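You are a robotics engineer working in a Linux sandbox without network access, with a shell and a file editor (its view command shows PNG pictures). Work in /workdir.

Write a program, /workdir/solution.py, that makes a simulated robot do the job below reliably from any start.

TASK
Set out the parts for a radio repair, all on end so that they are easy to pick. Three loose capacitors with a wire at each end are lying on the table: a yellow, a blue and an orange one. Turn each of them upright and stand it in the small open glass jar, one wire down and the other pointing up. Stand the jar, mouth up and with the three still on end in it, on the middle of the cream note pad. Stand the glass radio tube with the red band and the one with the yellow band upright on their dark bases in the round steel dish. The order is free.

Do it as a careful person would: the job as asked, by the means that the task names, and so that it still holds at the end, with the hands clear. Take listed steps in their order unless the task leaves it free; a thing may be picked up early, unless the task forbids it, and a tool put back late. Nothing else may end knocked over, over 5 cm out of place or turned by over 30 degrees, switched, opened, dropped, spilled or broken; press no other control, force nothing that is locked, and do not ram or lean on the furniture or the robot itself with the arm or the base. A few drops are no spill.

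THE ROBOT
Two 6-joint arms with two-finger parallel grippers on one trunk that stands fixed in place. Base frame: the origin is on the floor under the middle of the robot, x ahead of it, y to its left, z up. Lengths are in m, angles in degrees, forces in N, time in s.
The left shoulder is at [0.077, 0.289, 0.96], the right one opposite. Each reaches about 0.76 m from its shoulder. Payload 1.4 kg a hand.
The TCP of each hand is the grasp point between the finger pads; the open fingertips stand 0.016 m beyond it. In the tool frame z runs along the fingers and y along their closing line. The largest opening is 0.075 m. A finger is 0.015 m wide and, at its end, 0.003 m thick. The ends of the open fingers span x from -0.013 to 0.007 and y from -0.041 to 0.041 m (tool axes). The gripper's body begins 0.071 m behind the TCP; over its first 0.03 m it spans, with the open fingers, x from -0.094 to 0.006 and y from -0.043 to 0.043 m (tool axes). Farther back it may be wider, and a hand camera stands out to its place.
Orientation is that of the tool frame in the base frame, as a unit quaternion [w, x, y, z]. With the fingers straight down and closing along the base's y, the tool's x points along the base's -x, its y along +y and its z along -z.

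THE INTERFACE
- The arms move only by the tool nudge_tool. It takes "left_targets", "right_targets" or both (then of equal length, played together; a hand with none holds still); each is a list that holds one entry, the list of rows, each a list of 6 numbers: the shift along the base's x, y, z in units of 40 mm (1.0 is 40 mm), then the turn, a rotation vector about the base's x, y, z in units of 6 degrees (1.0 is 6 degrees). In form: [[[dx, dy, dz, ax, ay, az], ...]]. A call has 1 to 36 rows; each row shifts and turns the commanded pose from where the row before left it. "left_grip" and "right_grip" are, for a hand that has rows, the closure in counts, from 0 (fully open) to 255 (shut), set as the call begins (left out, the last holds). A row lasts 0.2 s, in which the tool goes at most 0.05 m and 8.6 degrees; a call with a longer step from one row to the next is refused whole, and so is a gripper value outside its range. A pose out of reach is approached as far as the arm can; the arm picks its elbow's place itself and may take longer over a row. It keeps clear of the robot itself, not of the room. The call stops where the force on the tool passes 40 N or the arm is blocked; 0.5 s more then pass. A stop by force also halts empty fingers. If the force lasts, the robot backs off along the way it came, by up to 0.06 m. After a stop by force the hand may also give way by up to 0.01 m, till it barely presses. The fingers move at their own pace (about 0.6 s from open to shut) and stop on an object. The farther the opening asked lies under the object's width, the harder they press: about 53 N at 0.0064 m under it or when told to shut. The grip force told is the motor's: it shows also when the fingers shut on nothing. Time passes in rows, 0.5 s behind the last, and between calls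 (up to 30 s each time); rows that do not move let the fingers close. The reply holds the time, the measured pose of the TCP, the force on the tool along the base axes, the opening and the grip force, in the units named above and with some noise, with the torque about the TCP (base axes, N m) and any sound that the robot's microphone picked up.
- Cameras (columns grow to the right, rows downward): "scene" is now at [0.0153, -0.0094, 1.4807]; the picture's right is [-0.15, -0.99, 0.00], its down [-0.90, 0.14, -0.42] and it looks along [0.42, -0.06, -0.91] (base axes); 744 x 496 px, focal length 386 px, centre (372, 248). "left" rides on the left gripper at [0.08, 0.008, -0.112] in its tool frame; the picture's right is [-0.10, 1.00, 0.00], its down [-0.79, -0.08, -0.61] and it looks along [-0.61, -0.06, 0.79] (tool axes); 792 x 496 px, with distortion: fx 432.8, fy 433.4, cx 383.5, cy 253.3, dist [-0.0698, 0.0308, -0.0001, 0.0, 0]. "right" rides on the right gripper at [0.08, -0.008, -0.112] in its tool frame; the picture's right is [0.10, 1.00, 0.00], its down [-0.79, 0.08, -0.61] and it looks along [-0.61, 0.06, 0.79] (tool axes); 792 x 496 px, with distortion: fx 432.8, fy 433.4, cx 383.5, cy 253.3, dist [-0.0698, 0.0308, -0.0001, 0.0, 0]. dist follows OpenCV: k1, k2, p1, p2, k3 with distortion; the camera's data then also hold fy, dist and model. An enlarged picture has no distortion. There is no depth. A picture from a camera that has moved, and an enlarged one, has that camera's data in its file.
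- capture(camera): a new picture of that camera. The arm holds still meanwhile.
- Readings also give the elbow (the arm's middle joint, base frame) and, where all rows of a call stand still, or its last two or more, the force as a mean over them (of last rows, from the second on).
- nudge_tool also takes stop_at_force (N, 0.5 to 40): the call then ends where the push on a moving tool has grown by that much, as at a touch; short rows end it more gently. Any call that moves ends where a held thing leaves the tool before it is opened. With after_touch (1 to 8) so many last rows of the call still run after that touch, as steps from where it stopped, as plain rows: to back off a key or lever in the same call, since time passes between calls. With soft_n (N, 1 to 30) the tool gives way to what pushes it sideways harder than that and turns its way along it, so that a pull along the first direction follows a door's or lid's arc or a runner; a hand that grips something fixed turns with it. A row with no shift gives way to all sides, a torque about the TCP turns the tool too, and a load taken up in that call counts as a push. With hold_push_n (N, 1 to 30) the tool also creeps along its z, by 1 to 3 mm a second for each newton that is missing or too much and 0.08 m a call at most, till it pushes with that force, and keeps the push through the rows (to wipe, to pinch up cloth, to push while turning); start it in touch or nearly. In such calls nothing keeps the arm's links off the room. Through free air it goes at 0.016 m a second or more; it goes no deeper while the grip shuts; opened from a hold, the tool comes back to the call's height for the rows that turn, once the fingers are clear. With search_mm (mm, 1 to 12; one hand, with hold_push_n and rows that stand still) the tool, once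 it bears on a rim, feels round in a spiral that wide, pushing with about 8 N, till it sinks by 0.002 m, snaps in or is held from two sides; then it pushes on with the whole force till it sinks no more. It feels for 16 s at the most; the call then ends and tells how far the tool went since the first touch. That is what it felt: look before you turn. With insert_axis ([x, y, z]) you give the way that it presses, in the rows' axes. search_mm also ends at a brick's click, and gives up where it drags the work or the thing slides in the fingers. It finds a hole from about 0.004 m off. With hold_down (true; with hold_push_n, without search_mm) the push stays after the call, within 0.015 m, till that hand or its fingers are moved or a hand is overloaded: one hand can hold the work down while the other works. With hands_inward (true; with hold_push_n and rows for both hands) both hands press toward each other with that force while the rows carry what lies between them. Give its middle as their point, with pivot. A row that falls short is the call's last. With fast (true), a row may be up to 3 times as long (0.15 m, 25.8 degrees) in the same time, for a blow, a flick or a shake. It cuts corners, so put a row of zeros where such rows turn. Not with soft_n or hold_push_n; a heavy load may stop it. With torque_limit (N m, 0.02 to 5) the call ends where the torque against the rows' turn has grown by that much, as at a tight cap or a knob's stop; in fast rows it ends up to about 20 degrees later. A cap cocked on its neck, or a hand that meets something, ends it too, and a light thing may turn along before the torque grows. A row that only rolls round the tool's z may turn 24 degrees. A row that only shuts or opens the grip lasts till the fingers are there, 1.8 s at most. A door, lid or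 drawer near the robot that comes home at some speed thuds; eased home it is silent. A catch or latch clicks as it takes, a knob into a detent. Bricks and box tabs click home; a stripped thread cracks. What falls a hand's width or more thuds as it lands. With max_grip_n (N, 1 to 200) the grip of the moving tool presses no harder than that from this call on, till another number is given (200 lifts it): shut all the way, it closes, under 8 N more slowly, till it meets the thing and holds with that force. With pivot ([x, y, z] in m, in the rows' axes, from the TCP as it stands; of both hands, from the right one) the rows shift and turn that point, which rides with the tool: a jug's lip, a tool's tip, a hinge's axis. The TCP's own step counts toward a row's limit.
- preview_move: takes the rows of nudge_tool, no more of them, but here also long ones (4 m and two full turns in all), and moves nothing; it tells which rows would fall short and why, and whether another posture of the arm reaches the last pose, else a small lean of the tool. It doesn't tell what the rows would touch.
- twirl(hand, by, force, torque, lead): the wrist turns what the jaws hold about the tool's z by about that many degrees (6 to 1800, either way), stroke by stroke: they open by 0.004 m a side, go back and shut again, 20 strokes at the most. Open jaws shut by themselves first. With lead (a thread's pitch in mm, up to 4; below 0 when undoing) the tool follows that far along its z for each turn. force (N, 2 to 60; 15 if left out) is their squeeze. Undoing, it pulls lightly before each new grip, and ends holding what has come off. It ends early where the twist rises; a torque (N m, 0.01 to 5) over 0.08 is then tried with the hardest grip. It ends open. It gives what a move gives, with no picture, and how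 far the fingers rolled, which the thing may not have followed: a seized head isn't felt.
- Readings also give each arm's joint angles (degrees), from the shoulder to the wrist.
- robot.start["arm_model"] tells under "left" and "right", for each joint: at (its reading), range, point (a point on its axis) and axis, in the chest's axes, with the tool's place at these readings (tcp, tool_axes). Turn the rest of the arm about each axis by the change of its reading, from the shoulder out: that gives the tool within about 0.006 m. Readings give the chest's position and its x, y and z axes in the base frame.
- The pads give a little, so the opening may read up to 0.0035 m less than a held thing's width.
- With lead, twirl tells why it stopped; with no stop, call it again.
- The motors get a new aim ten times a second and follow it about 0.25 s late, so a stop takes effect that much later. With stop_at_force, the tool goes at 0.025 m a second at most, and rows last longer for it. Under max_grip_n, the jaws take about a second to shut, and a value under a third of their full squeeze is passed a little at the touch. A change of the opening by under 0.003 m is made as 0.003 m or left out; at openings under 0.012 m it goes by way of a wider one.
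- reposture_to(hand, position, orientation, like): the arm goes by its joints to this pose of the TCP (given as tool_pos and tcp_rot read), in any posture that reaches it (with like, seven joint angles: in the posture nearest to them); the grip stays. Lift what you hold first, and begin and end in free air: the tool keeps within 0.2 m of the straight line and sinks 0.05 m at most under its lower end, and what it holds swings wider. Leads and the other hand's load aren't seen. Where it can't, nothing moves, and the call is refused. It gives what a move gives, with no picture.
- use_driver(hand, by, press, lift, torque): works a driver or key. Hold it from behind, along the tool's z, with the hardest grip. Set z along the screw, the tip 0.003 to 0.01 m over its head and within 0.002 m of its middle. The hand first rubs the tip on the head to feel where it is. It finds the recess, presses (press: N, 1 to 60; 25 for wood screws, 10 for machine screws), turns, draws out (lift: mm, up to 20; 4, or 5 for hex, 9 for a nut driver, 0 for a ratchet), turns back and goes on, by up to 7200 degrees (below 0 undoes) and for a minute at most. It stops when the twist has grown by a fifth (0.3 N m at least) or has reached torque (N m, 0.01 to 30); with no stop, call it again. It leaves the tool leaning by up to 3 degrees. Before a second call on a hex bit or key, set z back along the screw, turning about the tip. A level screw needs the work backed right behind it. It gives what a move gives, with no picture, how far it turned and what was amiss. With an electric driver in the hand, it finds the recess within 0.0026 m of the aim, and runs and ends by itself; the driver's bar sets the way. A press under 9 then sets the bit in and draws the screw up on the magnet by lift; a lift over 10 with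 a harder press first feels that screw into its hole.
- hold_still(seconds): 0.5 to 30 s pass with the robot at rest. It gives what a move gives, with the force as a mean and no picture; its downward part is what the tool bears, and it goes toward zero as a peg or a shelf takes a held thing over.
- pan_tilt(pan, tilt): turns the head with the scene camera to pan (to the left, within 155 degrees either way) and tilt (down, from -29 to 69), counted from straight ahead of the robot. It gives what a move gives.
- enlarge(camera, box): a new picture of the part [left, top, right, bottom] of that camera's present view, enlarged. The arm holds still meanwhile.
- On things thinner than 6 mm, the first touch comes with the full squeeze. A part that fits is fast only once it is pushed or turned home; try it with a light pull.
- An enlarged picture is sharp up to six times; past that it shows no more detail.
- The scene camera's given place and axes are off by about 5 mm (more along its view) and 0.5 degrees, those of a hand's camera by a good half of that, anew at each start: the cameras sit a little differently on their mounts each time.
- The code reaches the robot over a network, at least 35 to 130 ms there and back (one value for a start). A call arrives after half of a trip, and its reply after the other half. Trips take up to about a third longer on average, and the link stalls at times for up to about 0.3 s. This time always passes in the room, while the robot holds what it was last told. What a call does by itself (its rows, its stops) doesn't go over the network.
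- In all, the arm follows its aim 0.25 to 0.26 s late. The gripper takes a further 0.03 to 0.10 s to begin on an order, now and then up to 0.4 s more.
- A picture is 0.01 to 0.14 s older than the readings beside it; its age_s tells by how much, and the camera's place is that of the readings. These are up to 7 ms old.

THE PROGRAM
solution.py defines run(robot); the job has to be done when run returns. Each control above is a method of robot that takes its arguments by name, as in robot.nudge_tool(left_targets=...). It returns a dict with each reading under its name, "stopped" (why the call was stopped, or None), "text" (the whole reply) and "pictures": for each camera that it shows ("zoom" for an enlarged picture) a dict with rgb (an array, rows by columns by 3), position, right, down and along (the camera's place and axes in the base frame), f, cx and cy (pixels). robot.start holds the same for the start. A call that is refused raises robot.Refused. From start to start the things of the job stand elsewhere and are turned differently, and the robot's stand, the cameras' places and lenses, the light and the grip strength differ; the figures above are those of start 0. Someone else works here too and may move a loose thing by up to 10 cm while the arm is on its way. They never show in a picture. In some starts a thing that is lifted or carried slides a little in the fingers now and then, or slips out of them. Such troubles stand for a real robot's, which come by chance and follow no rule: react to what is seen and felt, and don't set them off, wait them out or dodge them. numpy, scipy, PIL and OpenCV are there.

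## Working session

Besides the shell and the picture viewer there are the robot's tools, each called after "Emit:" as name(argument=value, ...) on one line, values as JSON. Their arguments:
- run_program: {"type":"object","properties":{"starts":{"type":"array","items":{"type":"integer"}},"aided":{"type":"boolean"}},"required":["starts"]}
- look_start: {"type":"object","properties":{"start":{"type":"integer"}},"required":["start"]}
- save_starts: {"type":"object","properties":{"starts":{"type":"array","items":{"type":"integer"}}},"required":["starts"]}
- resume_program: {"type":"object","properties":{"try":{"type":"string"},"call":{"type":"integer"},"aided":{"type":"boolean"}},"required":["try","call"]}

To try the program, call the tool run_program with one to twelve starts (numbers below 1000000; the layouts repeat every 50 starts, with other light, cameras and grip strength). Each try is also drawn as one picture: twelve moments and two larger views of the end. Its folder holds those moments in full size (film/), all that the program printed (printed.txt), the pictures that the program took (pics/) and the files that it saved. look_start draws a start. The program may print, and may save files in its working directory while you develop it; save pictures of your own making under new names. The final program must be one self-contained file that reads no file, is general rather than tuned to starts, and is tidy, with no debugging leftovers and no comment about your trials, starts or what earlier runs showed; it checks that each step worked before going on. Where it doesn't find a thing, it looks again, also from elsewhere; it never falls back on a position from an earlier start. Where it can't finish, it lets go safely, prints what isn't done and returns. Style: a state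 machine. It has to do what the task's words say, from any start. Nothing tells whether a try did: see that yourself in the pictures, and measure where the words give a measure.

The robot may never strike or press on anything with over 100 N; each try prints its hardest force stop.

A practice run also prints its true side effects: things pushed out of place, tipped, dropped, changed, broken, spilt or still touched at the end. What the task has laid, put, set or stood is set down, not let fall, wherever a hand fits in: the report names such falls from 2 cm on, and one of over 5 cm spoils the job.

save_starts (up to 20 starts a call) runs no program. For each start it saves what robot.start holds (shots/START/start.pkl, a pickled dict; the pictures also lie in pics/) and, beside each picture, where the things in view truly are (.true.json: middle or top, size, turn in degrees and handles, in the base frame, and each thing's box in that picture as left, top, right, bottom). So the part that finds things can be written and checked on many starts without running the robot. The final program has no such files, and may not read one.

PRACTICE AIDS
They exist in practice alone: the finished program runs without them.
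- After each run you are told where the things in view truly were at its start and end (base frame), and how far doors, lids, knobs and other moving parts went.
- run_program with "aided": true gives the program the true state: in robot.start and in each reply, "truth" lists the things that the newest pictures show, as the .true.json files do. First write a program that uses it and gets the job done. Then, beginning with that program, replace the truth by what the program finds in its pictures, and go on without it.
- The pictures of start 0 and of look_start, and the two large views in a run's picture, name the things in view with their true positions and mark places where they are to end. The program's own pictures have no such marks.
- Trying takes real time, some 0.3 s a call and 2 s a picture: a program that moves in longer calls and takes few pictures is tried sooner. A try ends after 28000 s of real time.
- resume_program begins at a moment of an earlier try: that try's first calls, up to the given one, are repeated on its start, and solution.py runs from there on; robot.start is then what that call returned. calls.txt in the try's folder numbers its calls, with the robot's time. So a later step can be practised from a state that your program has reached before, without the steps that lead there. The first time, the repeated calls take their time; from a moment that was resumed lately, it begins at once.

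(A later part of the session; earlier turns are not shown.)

```bash
cd /workdir && cat src/a_*.py src/b_*.py src/c_*.py
```

```text
"""Sets out the parts for a radio repair.

Two radio tubes are stood in the steel dish, the glass jar is stood on the middle of the note
pad, and three capacitors are turned upright and stood in the jar.

The program is a state machine (see Job). The head camera surveys the bench, the hand cameras
refine what it found, and one Kalman filter (see World) estimates both the places of the things
and the errors of the arms and cameras. After each thing the bench is surveyed anew, and the
next step is chosen from what is seen there.
"""
import itertools
from contextlib import suppress
from dataclasses import dataclass, replace
from functools import cached_property

import cv2
import numpy as np
from scipy.linalg import block_diag
from scipy.spatial import ConvexHull, cKDTree
from scipy.spatial.transform import Rotation

MM = 0.001
DEG = np.pi / 180
UP = np.array([0.0, 0.0, 1.0])
TABLE = 0.76
SIDES = {"left": 1, "right": -1}


class Setback(Exception):
    """A step did not work; the job goes on from a new look at the bench."""


# ---------------------------------------------------------------- geometry

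def turn(vector):
    return cv2.Rodrigues(np.asarray(vector, float))[0]


def turn_vector(matrix):
    return Rotation.from_matrix(matrix).as_rotvec()


def unit(vector):
    return vector / (np.linalg.norm(vector, axis=-1, keepdims=True) + 1e-12)


def level(heading):
    """The level unit vector with this heading."""
    return np.array([np.cos(heading), np.sin(heading), 0.0])


def heading_of(vector):
    return np.arctan2(vector[1], vector[0])


def wrap(angle):
    return (angle + np.pi) % (2 * np.pi) - np.pi


def angle_between(a, b):
    return np.arccos(np.clip(unit(a) @ unit(b), -1, 1))


def flat_distance(a, b):
    return np.linalg.norm((a - b)[..., :2], axis=-1)


def axes_along(z, towards=(1.0, 0.3, 0.2)):
    """Axes whose third one is z and whose first one faces `towards`."""
    z = unit(np.asarray(z, float))
    y = unit(np.cross(z, towards))
    return np.column_stack([np.cross(y, z), y, z])


def hand_axes(heading, tilt=0.0, lean=0.0):
    """Tool axes: fingers down, tilted to point along the heading, then leant to its left."""
    return turn(UP * heading) @ turn([lean, 0, 0]) @ turn([0, -tilt, 0]) @ np.diag([-1.0, 1.0, -1.0])


@dataclass(frozen=True)
class Pose:
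    p: np.ndarray
    R: np.ndarray

    def __matmul__(self, other):
        return Pose(self.p + self.R @ other.p, self.R @ other.R)

    def inverse(self):
        return Pose(-self.R.T @ self.p, self.R.T)

    def apply(self, points):
        return np.asarray(points) @ self.R.T + self.p

    def shifted(self, shift):
        return Pose(self.p + shift, self.R)

    def angle_to(self, other):
        return np.linalg.norm(turn_vector(other.R @ self.R.T))

    def line_to(self, other, step=10 * MM, step_angle=3 * DEG):
        """Evenly spaced poses on the straight way to the other pose, this one left out."""
        way, twist = other.p - self.p, turn_vector(other.R @ self.R.T)
        count = int(max(np.linalg.norm(way) / step, np.linalg.norm(twist) / step_angle)) + 1
        return [Pose(self.p + way * t, turn(twist * t) @ self.R) for t in np.arange(1, count + 1) / count]

    @property
    def axis(self):
        return self.R[:, 2]


def pose_from(position, *axes):
    return Pose(np.array(position, float), Rotation.from_matrix(np.column_stack(axes)).as_matrix())


class Convex:
    """A convex solid."""

    def __init__(self, points):
        self.points = points
        planes = np.unique(ConvexHull(points).equations.round(7), axis=0)
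        self.normals, self.offsets = planes[:, :3], planes[:, 3]

    def distance(self, points):
        """A lower bound of the distance to each point; below zero inside."""
        return (points @ self.normals.T + self.offsets).max(axis=-1)

    def hides(self, eye, points, margin=0.0):
        """Whether the solid lies between the eye and each point."""
        start = self.normals @ eye + self.offsets - margin
        rate = (points - eye) @ self.normals.T + 1e-12
        crossing = -start / rate
        enter = np.where(rate < 0, crossing, 0.0).max(axis=1)
        leave = np.where(rate > 0, crossing, 1.0).min(axis=1)
        return np.maximum(enter, 0.0) < np.minimum(leave, 1.0)


def rings(profile, count=24):
    """Points on a body of revolution about z, from its (height, radius) pairs."""
    angle = np.arange(count) * 2 * np.pi / count
    return np.vstack([np.column_stack([r * np.cos(angle), r * np.sin(angle), np.full(count, z)])
                      for z, r in profile])


def box(xs, ys, zs):
    return np.array(list(itertools.product(xs, ys, zs)), float)


# ---------------------------------------------------------------- the arms

class Chain:
    """Kinematics of an arm: base yaw, three pitch joints, wrist yaw and roll."""

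    MARGIN = 4 * DEG
    LEAST_BEND = 17 * DEG
    HAND_BALLS = MM * np.array([(-8, 0, -17, 34), (-40, 0, -75, 59), (-61, 0, -187, 46), (83, 0, -122, 18)])
    BODY_BOXES = MM * np.array([(0, 168, 434, 865, 5), (300, 59, 0, 968, 75)])

    def __init__(self, model, chest):
        self.moving = [i for i, (low, high) in enumerate(model["range"]) if low < high]
        self.at = np.radians(model["at"])[self.moving]
        self.limits = np.radians(model["range"])[self.moving]
        self.points = chest.apply(np.array(model["point"])[self.moving])
        self.axes = unit(np.array(model["axis"])[self.moving] @ chest.R.T)
        self.tool = chest @ pose_from(model["tcp"], *model["tool_axes"])

        base, shoulder, elbow, wrist, yaw_point, roll_point = self.points
        centre = roll_point + self.axes[5] * ((yaw_point - roll_point) @ self.axes[5])
        self.centre_in_tool = self.tool.inverse().apply(centre)
        self.shoulder = np.array([flat_distance(shoulder, base), shoulder[2]])
        self.links = [np.linalg.norm(b - a) for a, b in ((shoulder, elbow), (elbow, wrist), (wrist, centre))]
        self.signs = np.ones(6)
        self.zero = self._angles(self.tool)
        nudged = self._angles(self.forward(self.at + DEG)[0])
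        self.signs = np.sign(wrap(nudged - self.zero))

    def forward(self, q):
        """The tool's pose, the joints' places and the Jacobian."""
        link, axes, points = Pose(np.zeros(3), np.eye(3)), [], []
        for point, axis, angle in zip(self.points, self.axes, q - self.at):
            axes.append(link.R @ axis)
            points.append(link.apply(point))
            rotation = turn(axis * angle)
            link = link @ Pose(point - rotation @ point, rotation)
        tool, axes, points = link @ self.tool, np.array(axes), np.array(points)
        return tool, points, np.vstack([np.cross(axes, tool.p - points).T, axes.T])

    def _angles(self, pose):
        """The closed-form inverse, in angles that count from the stretched arm."""
        upper, fore, hand = self.links
        centre = pose.apply(self.centre_in_tool) - self.points[0] * [1, 1, 0]
        heading = heading_of(centre)
        x, _, z = (turn(-UP * heading) @ pose.R).T
        pitch = np.arctan2(z[0], -z[2])
        out = np.hypot(centre[0], centre[1]) - hand * np.sin(pitch) - self.shoulder[0]
        up = centre[2] + hand * np.cos(pitch) - self.shoulder[1]
        cosine = (out ** 2 + up ** 2 - upper ** 2 - fore ** 2) / (2 * upper * fore)
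        if abs(cosine) > np.cos(self.LEAST_BEND / 2):
            return None
        bend = np.arccos(cosine)
        rise = np.arctan2(up, out) + np.arctan2(fore * np.sin(bend), upper + fore * np.cos(bend))
        normal = np.array([-np.cos(pitch), 0, -np.sin(pitch)])
        roll = np.arctan2(np.cross(normal, x) @ z, normal @ x)
        return np.array([heading, rise, bend, pitch - rise + bend, np.arcsin(z[1]), roll])

    def inverse(self, pose):
        """The joint angles for a pose, limits aside, or None where it is too far."""
        angles = self._angles(pose)
        return None if angles is None else self.at + self.signs * wrap(angles - self.zero)

    def body_gap(self, q):
        """How far the hand is from the robot's stand and from the arms' bases."""
        x, y, z = self.forward(q)[0].apply(self.HAND_BALLS[:, :3]).T
        gaps = []
        for middle, front, half_width, top, skin in self.BODY_BOXES:
            outside = np.maximum([x - front, abs(abs(y) - middle) - half_width, z - top], 0)
            gaps.append(np.linalg.norm(outside, axis=0) - skin - self.HAND_BALLS[:, 3])
        return np.min(gaps)

    def room(self, q):
        """How far, as an angle, a posture is from a limit, the stretched elbow or the robot's body."""
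        bend = self.zero[2] + self.signs[2] * (q[2] - self.at[2])
        to_limits = np.minimum(q - self.limits[:, 0], self.limits[:, 1] - q).min()
        room = min(to_limits - self.MARGIN, bend - self.LEAST_BEND)
        return room if room < -self.MARGIN else min(room, self.body_gap(q) * DEG / (2 * MM))


# ---------------------------------------------------------------- shapes

# The gripper in the tool frame; the points of a finger count from its inner face.
OPEN = 75 * MM
FINGER = MM * np.array([
    (6.5, 0, 16), (-6.5, 0, 16), (6.5, 3.5, 16), (-6.5, 3.5, 16), (-66, 0, -44), (-94, 0, -60),
    (-94, 24, -62), (6.5, 0, -65), (6.5, 24, -62)])
FINGERTIP = MM * np.array([
    (6, 0.8, 16), (-5, 0.8, 16.3), (6, 3, 15.2), (-27.6, 0.8, -8), (6, 7.6, -10)])
FINGER_SOLID = Convex(FINGER)
HAND_SOLIDS = [
    Convex(MM * box((-94, 6), (-55, 55), (-95, -63))),
    Convex(MM * box((-94, -12), (-32, 32), (-145, -95))),
    Convex(MM * box((-105, 15), (-55, 55), (-215, -135))),
    Convex(MM * np.vstack([box((68, 98), (-23, 23), (-137, -107)), box((-15,), (-20, 20), (-137, -112))])),
]
HAND_BODY = np.vstack([solid.points for solid in HAND_SOLIDS])


def on_finger(points, side, width):
    """Takes points of one finger's frame to the tool frame."""
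    return (points + [0, width / 2, 0]) * [1, side, 1]


def from_finger(points, side, width):
    return points * [1, side, 1] - [0, width / 2, 0]


@dataclass(frozen=True, eq=False)
class Feature:
    """What a picture shows of a thing: the outline of a convex part, a thin line or a rim."""
    style: str
    colour: str
    contrast: float
    points: np.ndarray
    width: float = 0.0
    doubt: float = 0.3 * MM
    behind: tuple = ()
    telling: bool = True


@dataclass(eq=False)
class Thing:
    """One of the things of the job. Its z axis is its axis of symmetry.

    `frame` holds its axes, or None while it is not found; `holder` is the hand that has it.
    """
    name: str
    kind: str
    colour: str
    features: list
    profile: np.ndarray
    frame: np.ndarray = None
    holder: str = None

    @property
    def width(self):
        return 2 * self.profile[:, 1].max()

    @cached_property
    def sections(self):
        """The profile's (height, radius) pairs, a few millimetres apart."""
        steps = np.r_[0, np.cumsum(np.linalg.norm(np.diff(self.profile, axis=0), axis=1))]
        spots = np.union1d(steps, np.arange(0, steps[-1], 3 * MM + self.width / 20))
        return np.column_stack([np.interp(spots, steps, column) for column in self.profile.T])

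    @cached_property
    def surface(self):
        if self.kind == "pad":
            return box(np.linspace(-0.5, 0.5, 16), np.linspace(-0.5, 0.5, 12), (1,)) * PAD_SIZE
        return np.vstack([rings([(z, r)], 1 + int(r / (0.8 * MM))) for z, r in self.sections])

    @cached_property
    def body(self):
        return Convex(rings(self.profile[self.profile[:, 1] > 0], 12))

    def hides(self, eye, points):
        """Whether it lies between the eye and each point, both given in its frame."""
        if self.kind in ("jar", "pad"):
            return np.zeros(len(points), bool)
        hidden = self.body.hides(eye, points)
        if self.kind == "dish" and eye[2] > DISH_RIM[0]:
            at_rim = eye + (points - eye) * (eye[2] - DISH_RIM[0]) / np.maximum(eye[2] - points[:, 2:], MM)
            hidden &= np.maximum(flat_distance(at_rim, 0), flat_distance(points, 0)) > DISH_RIM[1]
        return hidden

    def distance(self, points):
        """How far each point, given in the thing's frame, is from it; below zero inside."""
        along = np.abs(points[:, 2:] - self.sections[:, 0])
        across = np.hypot(points[:, :1], points[:, 1:2]) - self.sections[:, 1]
        return np.where(along < 2 * MM, across, np.hypot(along, np.maximum(across, 0))).min(axis=1)


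def circle(height, radius):
    points = rings([(height, radius)], 48)
    return np.vstack([points, points[:1]])


WIRE_END = 46.5 * MM
JAR_HEIGHT, JAR_NECK, JAR_FLOOR = 52 * MM, 18 * MM, 4 * MM
JAR_RING = (41 * MM, 21.5 * MM)
PAD_SIZE = MM * np.array([127, 90, 4])
BAND_HEIGHT = 32 * MM
DISH_RIM = (41 * MM, 73 * MM)
DISH_FLOOR = (14 * MM, 63 * MM)


def capacitor(colour, half_profile):
    half = MM * np.array(half_profile, float)
    body = np.vstack([half[::-1] * [-1, 1], half])
    wires = [Feature("line", "grey", 0.12, np.outer([half[-1, 0] + 4 * MM, WIRE_END - MM], end * UP),
                     width=MM, doubt=0.2 * MM, behind=(Convex(rings(body, 12)),), telling=False)
             for end in (-1, 1)]
    profile = np.vstack([(-WIRE_END, 0), (body[0, 0], 0), body, (body[-1, 0], 0), (WIRE_END, 0)])
    return Thing(f"{colour} capacitor", "capacitor", colour,
                 [Feature("outline", colour, 0.35, rings(body))] + wires, profile)


def tube(colour, height):
    base = MM * np.array([(0, 13.2), (18, 13.2), (19, 15.2), (24.5, 15.2)])
    band = MM * np.array([(26.5, 16), (37.5, 16.2)])
    bulb = MM * np.array([(38.5, 16.5), (52, 16), (height - 26, 11), (height - 15, 11), (height - 8, 4)])
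    cap = MM * np.array([(height - 7.5, 3.65), (height, 3.65)])

    def solid(*parts):
        return Convex(rings(np.vstack(parts), 12))

    features = [
        Feature("outline", "dark", 0.25, rings(base), doubt=0.5 * MM, behind=(solid(band, bulb),)),
        Feature("outline", colour, 0.3, rings(band), doubt=MM, behind=(solid(bulb), solid(base))),
        Feature("outline", "yellow", 0.35, rings(cap), behind=(solid(bulb),)),
    ]
    return Thing(f"tube with the {colour} band", "tube", colour, features, np.vstack([base, band, bulb, cap]))


def things_of_the_job():
    jar_profile = MM * np.array([(0, 22), (4, 24.5), (32, 24.5), (42, 23), (44, 20.5), (52, 20.5)])
    edge_on = Convex(rings(np.array(JAR_RING) + MM * np.array([(-0.6, -2.5), (0.6, -2.5)])))
    jar_ring = Feature("line", "olive", 0.04, circle(*JAR_RING), width=3.5 * MM, behind=(edge_on,))
    pad_edge = Feature("outline", "cream", 0.05, box((-0.5, 0.5), (-0.5, 0.5), (0, 1)) * PAD_SIZE)
    dish_profile = MM * np.array([(14, 63), (42, 71), (42, 75), (0, 67)])
    dish_rim = Feature("rim", "grey", 0.15, circle(*DISH_RIM), doubt=1.5 * MM)
    return [
        capacitor("blue", [(14, 6), (15, 5)]),
        capacitor("orange", [(10, 7), (13.5, 6.1), (16, 3.6), (17, 1)]),
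        capacitor("yellow", [(11.5, 5), (13, 4), (13.5, 2.5)]),
        Thing("jar", "jar", "olive", [jar_ring], jar_profile),
        tube("red", 85),
        tube("yellow", 95),
        Thing("note pad", "pad", "cream", [pad_edge], np.array([(0, 0), (PAD_SIZE[2], 0)])),
        Thing("dish", "dish", "grey", [dish_rim], dish_profile),
    ]


# ---------------------------------------------------------------- pictures

HUES = {"blue": (215, 30), "orange": (21, 15), "red": (5, 15), "yellow": (48, 19)}


@dataclass
class Marks:
    """Points along a feature, with their pixels and the normals of the feature there."""
    feature: Feature
    points: np.ndarray
    pixels: np.ndarray
    normals: np.ndarray
    scale: float
    share: float


def share_of(traced):
    """How much of a thing's telling features is in sight; each counts up to 1."""
    return sum(marks.share for marks in traced if marks.feature.telling)


def camera_of(picture):
    return pose_from(picture["position"], picture["right"], picture["down"], picture["along"])


class View:
    """A picture, balanced so that the bench is white, and its camera as the robot tells it."""

    def __init__(self, picture, white):
        self.camera = camera_of(picture)
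        self.focal = np.array([picture["f"], picture.get("fy") or picture["f"]])
        self.centre = np.array([picture["cx"], picture["cy"]]) - 0.5
        self.radial = np.zeros(2) if picture.get("dist") is None else np.array(picture["dist"][:2])
        rgb = cv2.GaussianBlur(picture["rgb"].astype(np.float32), (0, 0), 0.7)
        self.rgb = np.minimum(rgb / white, 255 / white.max()).astype(np.float32)
        self.rgb /= np.percentile(self.rgb[::4, ::4, 1], 80)
        self.size = np.array(rgb.shape[1::-1])
        self.fields = {}
        self.side = self.posture = self.width = None

    def field(self, colour):
        """How much of a colour each pixel has."""
        if colour not in self.fields:
            red, green, blue = cv2.split(self.rgb)
            if colour in HUES:
                hue, saturation, value = cv2.split(cv2.cvtColor(self.rgb, cv2.COLOR_RGB2HSV))
                off = ((hue - HUES[colour][0] + 180) % 360 - 180) / HUES[colour][1]
                amount = np.exp(-off ** 4) * saturation * value / (value + 0.15)
            elif colour == "olive":
                amount = np.minimum(green - blue, 0.25 * (green - blue) + 3 * (green - red))
                amount = np.clip(cv2.GaussianBlur(amount, (0, 0), 0.8), -0.02, 0.2)
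            elif colour == "cream":
                amount = np.clip((red + green - 2 * blue) / (red + green + 0.3), -0.02, 0.11)
            elif colour == "dark":
                amount = 1 - np.minimum(red / 2 + green / 2, 0.7)
            else:
                amount = green
            self.fields[colour] = amount.astype(np.float32)
        return self.fields[colour]

    def project(self, local):
        """The pixels of points given in the camera's frame; far off for those not ahead."""
        ahead = local[..., 2:] > np.maximum(0.02, 0.6 * np.hypot(local[..., :1], local[..., 1:2]))
        flat = np.where(ahead, local[..., :2] / np.maximum(local[..., 2:], 0.02), 3.0)
        square = (flat ** 2).sum(axis=-1, keepdims=True)
        return self.centre + self.focal * flat * (1 + square * (self.radial[0] + square * self.radial[1]))

    def contains(self, pixels, border=3):
        return ((pixels > border) & (pixels < self.size - 1 - border)).all(axis=-1)

    def sample(self, colour, pixels):
        return cv2.remap(self.field(colour), pixels.astype(np.float32), None, cv2.INTER_LINEAR,
                         borderMode=cv2.BORDER_REPLICATE)

    def trace(self, feature, pose, hidden):
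        """The visible marks of a feature whose thing has this pose in the camera's frame."""
        local = pose.apply(feature.points)
        corners = self.project(local)
        order = np.arange(len(corners))
        if feature.style == "outline":
            if corners.max() > 1.5 * self.size[0]:
                return None
            order = cv2.convexHull(corners.astype(np.float32), returnPoints=False).ravel()
            order = np.append(order, order[0])
        sides = np.diff(corners[order], axis=0)
        lengths = np.r_[0, np.cumsum(np.linalg.norm(sides, axis=1))]
        count = int(np.clip(lengths[-1] / 5, 6, 48))
        if feature.style != "outline":
            lengths = order
        spots = (np.arange(count) + 0.5) / count * lengths[-1]
        points = np.column_stack([np.interp(spots, lengths, column) for column in feature.points[order].T])
        normals = unit(sides[np.maximum(np.searchsorted(lengths, spots) - 1, 0)][:, ::-1] * [1, -1])
        pixels = self.project(pose.apply(points))
        seen = self.contains(pixels) & ~hidden(points)
        for solid in feature.behind:
            seen &= ~solid.hides(pose.inverse().p, points)
        if seen.sum() < 3:
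            return None
        return Marks(feature, points[seen], pixels[seen], normals[seen],
                     self.focal[0] / local[:, 2].mean(), seen.mean())

    def response(self, marks, shifts, slack):
        """How well the picture fits each mark at each shift; 1 is a clear fit."""
        feature = marks.feature
        at = marks.pixels[:, None] + shifts
        across = marks.normals[:, None] * (slack + 0.6 * feature.width * marks.scale)
        inner, outer = self.sample(feature.colour, at - across), self.sample(feature.colour, at + across)
        if feature.style == "outline":
            fit = inner - outer
        elif feature.style == "rim":
            fit = np.abs(inner - outer)
        else:
            core = marks.normals[:, None] * 0.25 * feature.width * marks.scale
            fit = (self.sample(feature.colour, at - core) + self.sample(feature.colour, at + core)
                   - inner - outer) / 2
            if feature.colour == "grey":
                fit = np.abs(fit)
            fit = fit - np.abs(inner - outer) / 4
        return fit / feature.contrast * self.contains(at)

    def offsets(self, marks, shift, reach):
        """How far along its normal each mark truly lies, and whether it was found."""
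        steps = np.arange(-reach, reach + 0.1, 0.25)
        fit = self.response(marks, shift + steps[:, None] * marks.normals[:, None], 1.3)
        best = (fit * (1 - 0.4 * (steps / reach) ** 2)).argmax(axis=1)
        rows = np.arange(len(best))
        peak = fit[rows, best]
        top = np.maximum(fit - 0.7 * peak[:, None], 0) * (np.abs(steps - steps[best, None]) < 3)
        found = (peak > 0.5) & (best > 0) & (best < len(steps) - 1)
        return top @ steps / (top.sum(axis=1) + 1e-9) + marks.normals @ shift, found


def stitched(left, right):
    """One picture from two enlargements that lie side by side, at the exposure of the darker."""
    ratio = np.median(left["rgb"][:, -3:].mean(axis=(1, 2)) / (right["rgb"][:, :3].mean(axis=(1, 2)) + 1e-3))
    parts = [left["rgb"] * min(1.0, 1 / ratio), right["rgb"] * min(1.0, ratio)]
    return {**left, "rgb": np.hstack(parts)}


def white_of(pictures):
    """A camera's colour cast, from the bright and plain pixels of its pictures."""
    pixels = np.vstack([cv2.blur(picture["rgb"], (3, 3))[::4, ::4].reshape(-1, 3) for picture in pictures])
    pixels = pixels[pixels.max(axis=1) < 248].astype(float)
    bright = pixels[pixels[:, 1] >= np.percentile(pixels[:, 1], 75)]
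    casts = bright / bright[:, 1:2]
    near = np.abs(casts - np.median(casts, axis=0)).max(axis=1) < 0.03
    return casts[near].mean(axis=0)
```

```bash
cd /workdir && cat src/d_*.py src/e_*.py
```

```text
# ---------------------------------------------------------------- the estimate

@dataclass(frozen=True)
class Posture:
    """Joint angles as read, and the side (-1 to 1) of each joint's play that they lie on."""
    q: np.ndarray
    play: np.ndarray = 0.0


def cross_matrix(v):
    return np.array([[0, -v[2], v[1]], [v[2], 0, -v[0]], [-v[1], v[0], 0]])


def carried(rate, lever):
    """The twist of a point of a rigid body, from that of a point `lever` before it."""
    return np.vstack([rate[:3] - cross_matrix(lever) @ rate[3:], rate[3:]])


class World:
    """A Kalman filter over the poses of the things and the errors of arms and cameras."""

    DRIFT = DEG * np.array([0.05, 0.08, 0.08, 0.12, 0.12, 0.12])
    DRIFT_WAY = 40 * DEG
    # The spread of an arm's errors: five kinds for each joint, its base's place, its camera's mount.
    ARM_ERRORS = {
        "zero": DEG * np.array([0.7, 0.7, 0.7, 2.5, 2.0, 2.7]),
        "sag": DEG * np.array([0.0, 0.6, 0.6, 1.0, 1.0, 0.0]),
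        "lash": DEG * np.array([0.0, 0.0, 0.0, 0.2, 0.2, 0.0]),
        "play": DEG * np.array([0.12, 0.04, 0.04, 0.05, 0.05, 0.1]),
        "drift": DRIFT,
        "base": MM * np.array([11.0, 5.0, 6.0]),
        "mount": np.r_[2 * MM, 2 * MM, 3 * MM, np.full(3, 0.35 * DEG)],
    }
    HEAD_ERROR = np.r_[5 * MM, 5 * MM, 10 * MM, np.full(3, 0.6 * DEG)]

    def __init__(self, chains, mounts, things):
        self.chains, self.mounts, self.things = chains, mounts, things
        sizes = {"head": 6, **{thing: 6 for thing in things}}
        sizes.update({(side, name): len(spread) for side in SIDES for name, spread in self.ARM_ERRORS.items()})
        ends = np.cumsum(list(sizes.values()))
        self.blocks = {key: slice(end - size, end) for (key, size), end in zip(sizes.items(), ends)}
        self.x, self.P = np.zeros(ends[-1]), np.zeros((ends[-1], ends[-1]))
        self.last_q = {side: chains[side].at for side in SIDES}
        self._reset("head", 0.0, np.diag(self.HEAD_ERROR))
        for side in SIDES:
            self.forget_arm(side)

    def __getitem__(self, key):
        return self.x[self.blocks[key]]

    def _reset(self, key, value, root):
        block = self.blocks[key]
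        self.x[block] = value
        self.P[block, :] = self.P[:, block] = 0.0
        self.P[block, block] = root @ root.T

    def forget_arm(self, side):
        for name, spread in self.ARM_ERRORS.items():
            self._reset((side, name), 0.0, np.diag(spread))

    def put(self, thing, pose, spread, axes=np.eye(3), holder=None):
        """Starts a thing's estimate anew; `spread` is its doubt along and about the axes."""
        thing.frame, thing.holder = pose.R, holder
        self._reset(thing, np.r_[pose.p, 0, 0, 0], np.kron(np.eye(2), axes) * spread)

    def loosen(self, key, spread):
        block = self.blocks[key]
        self.P[block, block] += np.diag(np.square(spread))

    def pose(self, thing):
        """A thing's pose on the bench or, while it is held, in the tool frame."""
        return Pose(self[thing][:3].copy(), turn(self[thing][3:]) @ thing.frame)

    # -- arms and cameras

    def _joint_terms(self, side, posture):
        tool, _, jacobian = self.chains[side].forward(posture.q)
        weight_at = tool.R @ [-0.03, 0.0, -0.09]
        load = -carried(jacobian, weight_at)[2] / 0.3
        return {"zero": np.ones(6), "sag": load, "lash": np.tanh(load / 0.03), "play": posture.play,
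                "drift": np.ones(6)}

    def _joint_errors(self, side, terms):
        return sum(term * self[side, name] for name, term in terms.items())

    def tool_and_rate(self, side, posture):
        """Where the tool truly is, and how that changes with the state."""
        terms = self._joint_terms(side, posture)
        pose, _, jacobian = self.chains[side].forward(posture.q + self._joint_errors(side, terms))
        rate = np.zeros((6, len(self.x)))
        for name, term in terms.items():
            rate[:, self.blocks[side, name]] = jacobian * term
        rate[:3, self.blocks[side, "base"]] = np.eye(3)
        return pose.shifted(self[side, "base"]), rate

    def tool(self, side, posture):
        return self.tool_and_rate(side, posture)[0]

    def joints_for(self, side, pose, play=0.0):
        """The readings at which the tool truly has this pose, or None."""
        q = self.chains[side].inverse(pose.shifted(-self[side, "base"]))
        if q is None:
            return None
        return q - self._joint_errors(side, self._joint_terms(side, Posture(q - self[side, "zero"], play)))

    def camera(self, view):
        """Where a view's camera truly was, and how that changes with the state."""
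        if view.side is None:
            key, given, rate = "head", view.camera, np.zeros((6, len(self.x)))
        else:
            tool, rate = self.tool_and_rate(view.side, view.posture)
            key, given = (view.side, "mount"), tool @ self.mounts[view.side]
            rate = carried(rate, given.p - tool.p)
        rate[:, self.blocks[key]] = np.kron(np.eye(2), given.R)
        return given @ Pose(self[key][:3], turn(self[key][3:])), rate

    def drift(self, side, q):
        """What the arm's model leaves out changes with the posture."""
        keep = np.exp(-np.linalg.norm(q - self.last_q[side]) / self.DRIFT_WAY - 0.02)
        block = self.blocks[side, "drift"]
        self.x[block] *= keep
        self.P[block, :] *= keep
        self.P[:, block] *= keep
        self.P[block, block] += np.diag(self.DRIFT ** 2) * (1 - keep ** 2)
        self.last_q[side] = q

    def correct(self, prior, residuals, rates, noise):
        """One step of the iterated filter; returns how unlikely the prior makes the new state."""
        x, P = prior
        inverse = np.linalg.inv(rates @ P @ rates.T + noise)
        pull = rates.T @ inverse @ (residuals + rates @ (self.x - x))
        self.x = x + P @ pull
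        self.P = P - P @ rates.T @ inverse @ rates @ P
        self.P = (self.P + self.P.T) / 2
        return pull @ P @ pull

    def snapshot(self):
        return self.x.copy(), self.P.copy()

    def restore(self, snapshot):
        self.x, self.P = (part.copy() for part in snapshot)


class Sighting:
    """Matches the things of the world with one view, and corrects the world by it."""

    GOOD, GOOD_IN_HAND = 0.5, 0.3
    SURPRISING = 25
    SLIDE = np.r_[4 * MM, 0.8 * MM, 4 * MM, 1.5 * DEG, 6 * DEG, 1.5 * DEG]

    def __init__(self, world, view, wanted=()):
        self.world, self.view, self.wanted = world, view, wanted
        self.surprise = 0.0
        self.refresh()

    def refresh(self):
        """Takes up the present estimate."""
        self.camera, self.camera_rate = self.world.camera(self.view)
        if self.view.side:
            self.tool, self.tool_rate = self.world.tool_and_rate(self.view.side, self.view.posture)
        self.screens = {thing: self._placed(thing)[0].inverse() for thing in self.world.things
                        if thing.frame is not None and thing.holder in (None, self.view.side)}

    def _placed(self, thing):
        """A thing's pose and its rate; None stands for the gripper itself."""
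        if thing is None:
            return self.tool, self.tool_rate
        pose, rate, axes = self.world.pose(thing), np.zeros_like(self.camera_rate), np.eye(3)
        if thing.holder:
            rate, axes = carried(self.tool_rate, self.tool.R @ pose.p), self.tool.R
            pose = self.tool @ pose
        rate[:, self.world.blocks[thing]] = np.kron(np.eye(2), axes)
        return pose, rate

    def _hidden(self, thing, points):
        """Which of a thing's points lie behind another thing or behind the gripper."""
        hidden = np.zeros(len(points), bool)
        for other, to_other in self.screens.items():
            if other is not thing:
                hidden |= other.hides(to_other.apply(self.camera.p), to_other.apply(points))
        if not self.view.side:
            return hidden
        to_tool, width = self.tool.inverse(), self.view.width
        eye, points = to_tool.apply(self.camera.p), to_tool.apply(points)
        hidden |= HAND_SOLIDS[0].hides(eye, points, 3 * MM)
        for side in (-1, 1):
            hidden |= FINGER_SOLID.hides(from_finger(eye, side, width), from_finger(points, side, width), MM)
        return hidden

    def marks(self, thing, pose):
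        if thing is None:
            features = [Feature("outline", "dark", 0.2, on_finger(FINGERTIP, side, self.view.width))
                        for side in (-1, 1)]
            hidden = lambda points: points[:, 2] < -3 * MM
        else:
            features = thing.features
            hidden = lambda points: self._hidden(thing, pose.apply(points))
        traced = (self.view.trace(feature, self.camera.inverse() @ pose, hidden) for feature in features)
        return [marks for marks in traced if marks is not None]

    def _pixel_rates(self, points, pose, rate):
        """How the pixels of a thing's points change with the state."""
        places = pose.apply(points)
        x, y, z = self.camera.inverse().apply(places).T
        zero = np.zeros(len(z))
        by_place = np.stack([np.column_stack([1 / z, zero, -x / z ** 2]),
                             np.column_stack([zero, 1 / z, -y / z ** 2])], axis=1)
        by_place = self.view.focal[0] * by_place @ self.camera.R.T
        return (by_place @ (rate[:3] - self.camera_rate[:3])
                + np.cross((places - pose.p)[:, None], by_place) @ rate[3:]
                - np.cross((places - self.camera.p)[:, None], by_place) @ self.camera_rate[3:])

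    def best_shift(self, traced, shifts, costs=0.0, slack=2.5):
        """The shift at which the telling marks fit best, and how well."""
        fits = [np.clip(self.view.response(marks, shifts, slack), -0.5, 1.2).mean(axis=0) * marks.share
                for marks in traced if marks.feature.telling]
        scores = np.sum(fits, axis=0) / share_of(traced)
        best = np.argmax(scores - costs)
        return shifts[best], scores[best]

    def search(self, thing):
        """Looks for a thing as far around its expected place as the doubt reaches.

        Too little of it in sight gives no verdict; of those wanted, a little will do.
        """
        pose, rate = self._placed(thing)
        traced = self.marks(thing, pose)
        if share_of(traced) < (0.12 if thing in self.wanted else 0.55):
            return None, None
        rates = self._pixel_rates(traced[0].points.mean(axis=0, keepdims=True), pose, rate)[0]
        doubt = rates @ self.world.P @ rates.T + np.eye(2) * 1.5 ** 2
        reach = np.minimum(3.5 * np.sqrt(np.diag(doubt)), 150)
        step = max(1.0, reach.max() / 60)
        shifts = np.stack(np.meshgrid(*(np.arange(-r, r, step) for r in reach)), axis=-1).reshape(-1, 2)
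        distances = np.einsum("ij,jk,ik->i", shifts, np.linalg.inv(doubt), shifts)
        inside = distances < 3.5 ** 2
        return self.best_shift(traced, shifts[inside], 0.015 * distances[inside], 2.0 + step / 2)

    def fit(self, shifts, prior):
        """Fits the state to the marks of these things, each of which lies off by its shift."""
        for stage, reach in enumerate((7, 4, 3)):
            residuals, rates, noises = [], [], []
            for thing, shift in shifts.items():
                pose, rate = self._placed(thing)
                shift = shift if stage == 0 else np.zeros(2)
                for marks in self.marks(thing, pose):
                    offsets, found = self.view.offsets(marks, shift, reach)
                    if found.sum() < 3:
                        continue
                    offsets, normals = offsets[found], marks.normals[found]
                    misfits = offsets - normals @ shift
                    misfits -= np.median(misfits)
                    common = 0.3 + marks.feature.doubt * marks.scale
                    swell = 0.0 if marks.feature.style == "line" else 2 * common
                    noises.append(np.diag(1 + (misfits / (reach / 4)) ** 2) + swell ** 2
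                                  + common ** 2 * normals @ normals.T)
                    residuals.append(offsets)
                    rates.append(np.einsum("ij,ijk->ik", normals,
                                           self._pixel_rates(marks.points[found], pose, rate)))
            if residuals:
                self.surprise = self.world.correct(prior, np.concatenate(residuals), np.vstack(rates),
                                                   block_diag(*noises))
                self.refresh()

    def _match_once(self, things):
        self.refresh()
        prior, found, missed = self.world.snapshot(), [], []
        for thing in things:
            shift, score = self.search(thing)
            if score is None:
                continue
            if score < (self.GOOD_IN_HAND if thing is not None and thing.holder else self.GOOD):
                missed.append(thing)
                continue
            self.fit({**{other: np.zeros(2) for other in found}, thing: shift}, prior)
            found.append(thing)
        return found, missed

    def match(self, things):
        """Returns the things that were found, and those that should have been but were not."""
        side = self.view.side
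        if side is None:
            return self._match_once(things)
        held = [thing for thing in things if thing is not None and thing.holder]
        self.world.drift(side, self.view.posture.q)
        for thing in held:
            self.world.loosen(thing, self.SLIDE / 8)
        before = self.world.snapshot()
        found, missed = self._match_once(things)
        if missed or self.surprise > self.SURPRISING:
            first, surprised = self.world.snapshot(), self.surprise > self.SURPRISING
            self.world.restore(before)
            self.world.loosen((side, "drift"), 6 * World.DRIFT)
            for thing in held:
                self.world.loosen(thing, self.SLIDE)
            found_now, missed_now = self._match_once(things)
            if len(found_now) + surprised > len(found):
                return found_now, missed_now
            self.world.restore(first)
            self.refresh()
        return found, missed


# ---------------------------------------------------------------- finding things

CELL = MM
MAP_X, MAP_Y = np.arange(0.18, 0.80, CELL), np.arange(-0.66, 0.66, CELL)
FAR_EDGE = 0.74
LOW = 5 * MM


def on_map(row, column, height=0.0):
    return np.stack(np.broadcast_arrays(MAP_X[0] + row * CELL, MAP_Y[0] + column * CELL, TABLE + height), axis=-1)


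def cell_of(points):
    return np.round((points[..., :2] - [MAP_X[0], MAP_Y[0]]) / CELL).clip(-5000, 5000).astype(np.int32)


def disc(radius):
    return cv2.getStructuringElement(cv2.MORPH_ELLIPSE, (2 * round(radius / CELL) + 1,) * 2)


def ring_mean(chart, radius, width, weight=np.ones_like):
    """The mean of a chart over a ring around each of its cells, weighted by the bearing."""
    span = np.arange(-int((radius + width) / CELL), int((radius + width) / CELL) + 1) * CELL
    ring = np.abs(np.hypot(span[:, None], span) - radius) < width / 2
    kernel = ring * weight(np.arctan2(span, span[:, None])) / ring.sum()
    return cv2.filter2D(chart.astype(np.float32), -1, kernel.astype(np.float32))


def peaks(chart, count, least):
    """The places of a chart's highest peaks."""
    tops = (chart == cv2.dilate(chart, np.ones((21, 21), np.uint8))) & (chart > least)
    rows, columns = np.nonzero(tops & (MAP_X < FAR_EDGE)[:, None])
    best = np.argsort(-chart[rows, columns])[:count]
    return on_map(rows[best], columns[best])


def blobs(mask, gap, least, most):
    """The cells of each patch of a mask whose area (m^2) lies in a range, small gaps closed."""
    mask = cv2.morphologyEx(mask.astype(np.uint8), cv2.MORPH_CLOSE, disc(gap))
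    _, labels, stats, _ = cv2.connectedComponentsWithStats(mask)
    for label, (left, top, width, height, area) in enumerate(stats):
        if label and least < area * CELL ** 2 < most:
            rows, columns = np.nonzero(labels[top:top + height, left:left + width] == label)
            yield on_map(rows + top, columns + left)


def standing(place, heading=0.0, height=0.0):
    return Pose(np.r_[place[:2], TABLE + height], turn(UP * heading))


def lying(place, heading, height):
    return Pose(np.r_[place[:2], TABLE + height], axes_along(level(heading), UP))


def leaning(thing, jar, azimuth, tip=None, gap=0.0):
    """A capacitor in the jar, leaning to the rim; `tip` is its lower end's offset from the middle."""
    at_rim = level(azimuth) * (JAR_NECK - thing.width / 2 - gap)
    tip = at_rim - level(azimuth) * 5.5 * MM if tip is None else tip
    axis = unit(at_rim + UP * (JAR_HEIGHT - JAR_FLOOR) - tip)
    return Pose(jar.p + UP * JAR_FLOOR + tip + axis * WIRE_END, axes_along(axis))


class Survey:
    """Finds things anywhere in a view: colours and circles propose poses, the marks judge them."""

    SHIFTS = np.stack(np.meshgrid(*[np.arange(-4.0, 4.5)] * 2), axis=-1).reshape(-1, 2)
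    SURE = {"pad": 0.75, "dish": 0.7, "jar": 0.75, "tube": 0.68, "capacitor": 0.75}

    def __init__(self, sighting):
        self.sighting, self.view = sighting, sighting.view
        self.lookups = {}

    def chart(self, colour, height):
        """A colour field as a map of the level at this height over the bench."""
        if height not in self.lookups:
            places = on_map(np.arange(len(MAP_X))[:, None], np.arange(len(MAP_Y)), height)
            pixels = self.view.project(self.sighting.camera.inverse().apply(places)).astype(np.float32)
            self.lookups[height] = pixels, self.view.contains(pixels, 0)
        pixels, inside = self.lookups[height]
        return self.view.sample(colour, pixels) * inside

    def edges(self, height):
        """The strength and the bearing of the change of brightness."""
        along_x, along_y = np.gradient(cv2.GaussianBlur(self.chart("grey", height), (0, 0), 0.8))
        return np.hypot(along_x, along_y), np.arctan2(along_y, along_x)

    def shade(self, clouds, height, margin):
        """The cells of the map at this height that the clouds of points cover in this view."""
        eye, mask = self.sighting.camera.p, np.zeros((len(MAP_X), len(MAP_Y)), np.uint8)
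        for cloud in clouds:
            cast = eye + (cloud - eye) * (TABLE + height - eye[2]) / np.minimum(cloud[:, 2:] - eye[2], -MM)
            cv2.fillConvexPoly(mask, cv2.convexHull(cell_of(cast)[:, ::-1].copy()), 1)
        return cv2.dilate(mask, disc(margin)) > 0

    def best(self, thing, poses, slack=1.8, least=None):
        """The pose that the picture bears out best, or None, and its score."""
        winner, top = None, least or self.SURE[thing.kind]
        for pose in poses:
            traced = self.sighting.marks(thing, pose)
            if pose.p[0] > FAR_EDGE or share_of(traced) < (1.2 if thing.kind == "tube" else 0.55):
                continue
            shift, score = self.sighting.best_shift(traced, self.SHIFTS * slack / 1.8, slack=slack)
            if score > top:
                way = self.sighting.camera.R[:, :2] @ shift / traced[0].scale
                sight = pose.p - self.sighting.camera.p
                winner, top = pose.shifted(way - sight * way[2] / sight[2]), score
        return winner, top

    def find_pad(self, thing):
        """At each cream patch of about its size, in its middle or with one corner in common."""
        area, poses = PAD_SIZE[0] * PAD_SIZE[1], []
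        for cells in blobs(self.chart("cream", LOW) > 0.05, 2 * MM, 0.4 * area, 1.6 * area):
            centre, size, angle = cv2.minAreaRect((cells[:, :2] / MM).astype(np.float32))
            middle = standing(np.array(centre) * MM, (angle + 90 * (size[0] < size[1])) * DEG)
            spare = (np.array([max(size), min(size), 0]) * MM - PAD_SIZE) / 2
            poses += [middle.shifted(middle.R @ (spare * way)) for way in box((-1, 0, 1), (-1, 0, 1), (0,))]
        return self.best(thing, poses)[0]

    def find_dish(self, thing):
        height, radius = DISH_RIM
        strength, bearing = self.edges(height)
        score = sum(ring_mean(np.minimum(strength, 0.03) * wave(2 * bearing), radius, 5 * MM,
                              lambda angle, wave=wave: wave(2 * angle)) for wave in (np.cos, np.sin))
        return self.best(thing, [standing(place) for place in peaks(score, 2, 0.0135)])[0]

    def _patches(self, mask, height, floor, least, most):
        """The middle of each patch of a map that lies this high over its floor, and the sight to it."""
        for cells in blobs(mask, 2 * MM, least, most):
            middle = cells.mean(axis=0) + height * UP
            sight = middle - self.sighting.camera.p
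            yield middle + sight * floor(middle) / sight[2], sight

    def _fallen(self, thing, spot, along, dip=0.0):
        """The lying pose, found coarse to fine, of a thing whose axis passes near a spot so far along."""
        scale = self.view.focal[0] / np.linalg.norm(spot - self.sighting.camera.p)
        heading = 0.0
        for offs, slack in ((range(0, 360, 12), 3.5 * MM * scale), (range(-12, 13, 3), 2 * MM * scale)):
            axes = [unit(level(heading + off * DEG) - UP * dip) for off in offs]
            pose, _ = self.best(thing, [Pose(spot - axis * along, axes_along(axis, UP)) for axis in axes],
                                slack, least=0.2)
            if pose is None:
                return []
            spot, heading = pose.apply(UP * along), heading_of(pose.axis)
        return [pose]

    def find_jar(self, thing, stood, floor):
        height, radius = JAR_RING
        olive = np.minimum(self.chart("olive", height), 0.06)
        score = ring_mean(olive, radius, 3 * MM) - np.maximum(ring_mean(olive, radius - 7 * MM, 4 * MM),
                                                              ring_mean(olive, radius + 7 * MM, 4 * MM))
        upright = self.best(thing, [stood(thing, place) for place in peaks(score, 4, 0.005)])[0]
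        return self._find_fallen_jar(thing, floor) if upright is None else upright

    def _find_fallen_jar(self, thing, floor):
        """Under each thin olive arc; the glass, darker than the bench, shows which end is the foot."""
        height = thing.width / 2 + 10 * MM
        olive = (self.chart("olive", height) > 0.03).astype(np.uint8)
        thin = olive > cv2.dilate(cv2.erode(olive, disc(6 * MM)), disc(36 * MM))
        glass = Feature("outline", "grey", -0.08, rings(thing.profile))
        whole, poses = replace(thing, features=thing.features + [glass]), []
        for arc, _ in self._patches(thin, height, floor, 90 * MM ** 2, 800 * MM ** 2):
            on_side = self._fallen(whole, arc - UP * 10 * MM, JAR_RING[0])
            on_neck = self._fallen(whole, arc - UP * 12 * MM, JAR_RING[0], dip=9 * DEG)
            poses.append(self.best(whole, on_side + on_neck, least=0.55)[0])
        return self.best(thing, filter(None, poses), least=0.68)[0]

    def find_tube(self, thing, floor):
        """Upright or lying, at each patch of the colour of the band or of the cap."""
        upright, fallen, top = [], [], thing.profile[-1, 0] - 2 * MM
        bands, caps = self.chart(thing.colour, BAND_HEIGHT) > 0.25, self.chart("yellow", top) > 0.25
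        for band, sight in self._patches(bands, BAND_HEIGHT, floor, 40 * MM ** 2, 1200 * MM ** 2):
            upright += [standing(band + level(heading_of(sight)) * behind, height=floor(band))
                        for behind in (9 * MM, 14 * MM)]
            fallen += self._fallen(thing, band + sight * (thing.width / 2 - BAND_HEIGHT) / sight[2], BAND_HEIGHT)
        for cap, _ in self._patches(caps, top, floor, 20 * MM ** 2, 200 * MM ** 2):
            upright.append(standing(cap, height=floor(cap)))
        upright, upright_score = self.best(thing, upright)
        fallen, fallen_score = self.best(thing, fallen)
        return fallen if upright is None or fallen_score > upright_score + 0.15 else upright

    def find_capacitor(self, thing, floor, taken):
        """A lying capacitor, anywhere but in front of the `taken` clouds."""
        mask = (self.chart(thing.colour, LOW) > 0.3) & ~self.shade(taken, LOW, MM)
        poses = []
        for cells in blobs(mask, 2 * MM, 110 * MM ** 2, 900 * MM ** 2):
            middle = cells.mean(axis=0)
            long_way = np.linalg.svd(cells - middle, full_matrices=False)[2][0]
            poses += [lying(middle, heading_of(long_way) + off, floor(middle) + thing.width / 2)
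                      for off in (-8 * DEG, 0.0, 8 * DEG)]
        return self.best(thing, poses)[0]

    def find_in_jar(self, thing, jar):
        """A capacitor that stands on the jar's floor or, failing that, is caught higher up."""
        tips = [np.zeros(3)] + [level(way) * 13 * MM for way in np.arange(0, 360, 60) * DEG]
        leanings = list(itertools.product(np.arange(0, 360, 20) * DEG, tips))
        caught = (leaning(thing, jar, azimuth, tip, gap).shifted(UP * raised)
                  for gap, raised in MM * np.array([(0, 9), (-3, 17)]) for azimuth, tip in leanings)
        return (self.best(thing, [leaning(thing, jar, azimuth, tip) for azimuth, tip in leanings])[0]
                or self.best(thing, caught)[0])

    def clutter(self, known):
        """Points on whatever else lies on the bench, and each cell's distance from it or the edge."""
        grey = self.chart("grey", LOW)
        bright = cv2.morphologyEx((grey > 0.7).astype(np.uint8), cv2.MORPH_OPEN, disc(8 * MM))
        outlines = cv2.findContours(bright, cv2.RETR_EXTERNAL, cv2.CHAIN_APPROX_SIMPLE)[0]
        bench = cv2.fillConvexPoly(np.zeros_like(bright), cv2.convexHull(max(outlines, key=cv2.contourArea)), 1)
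        bench = cv2.erode(np.maximum.accumulate(bench, axis=0), disc(18 * MM))
        foreign = ((self.edges(LOW)[0] > 0.045) & ~self.shade(known, LOW, 10 * MM)
                   | (grey < 0.6) & ~self.shade(known, LOW, 25 * MM)) & (bench > 0)
        foreign = cv2.morphologyEx(foreign.astype(np.uint8), cv2.MORPH_CLOSE, disc(4 * MM))
        outlines = cv2.findContours(foreign, cv2.RETR_EXTERNAL, cv2.CHAIN_APPROX_SIMPLE)[0]
        foreign = cv2.drawContours(np.zeros_like(foreign), [o for o in outlines if cv2.arcLength(o, True) > 30],
                                   -1, 1, cv2.FILLED)
        girth = cv2.dilate(cv2.distanceTransform(foreign, cv2.DIST_L2, 3), disc(8 * MM)) * CELL
        rows, columns = np.nonzero(foreign[::4, ::4])
        heights = np.clip(1.5 * girth[::4, ::4][rows, columns], 4 * MM, 32 * MM)
        room = cv2.distanceTransform(bench & (1 - foreign), cv2.DIST_L2, 3) * CELL
        return on_map(4 * rows, 4 * columns, heights), room
```

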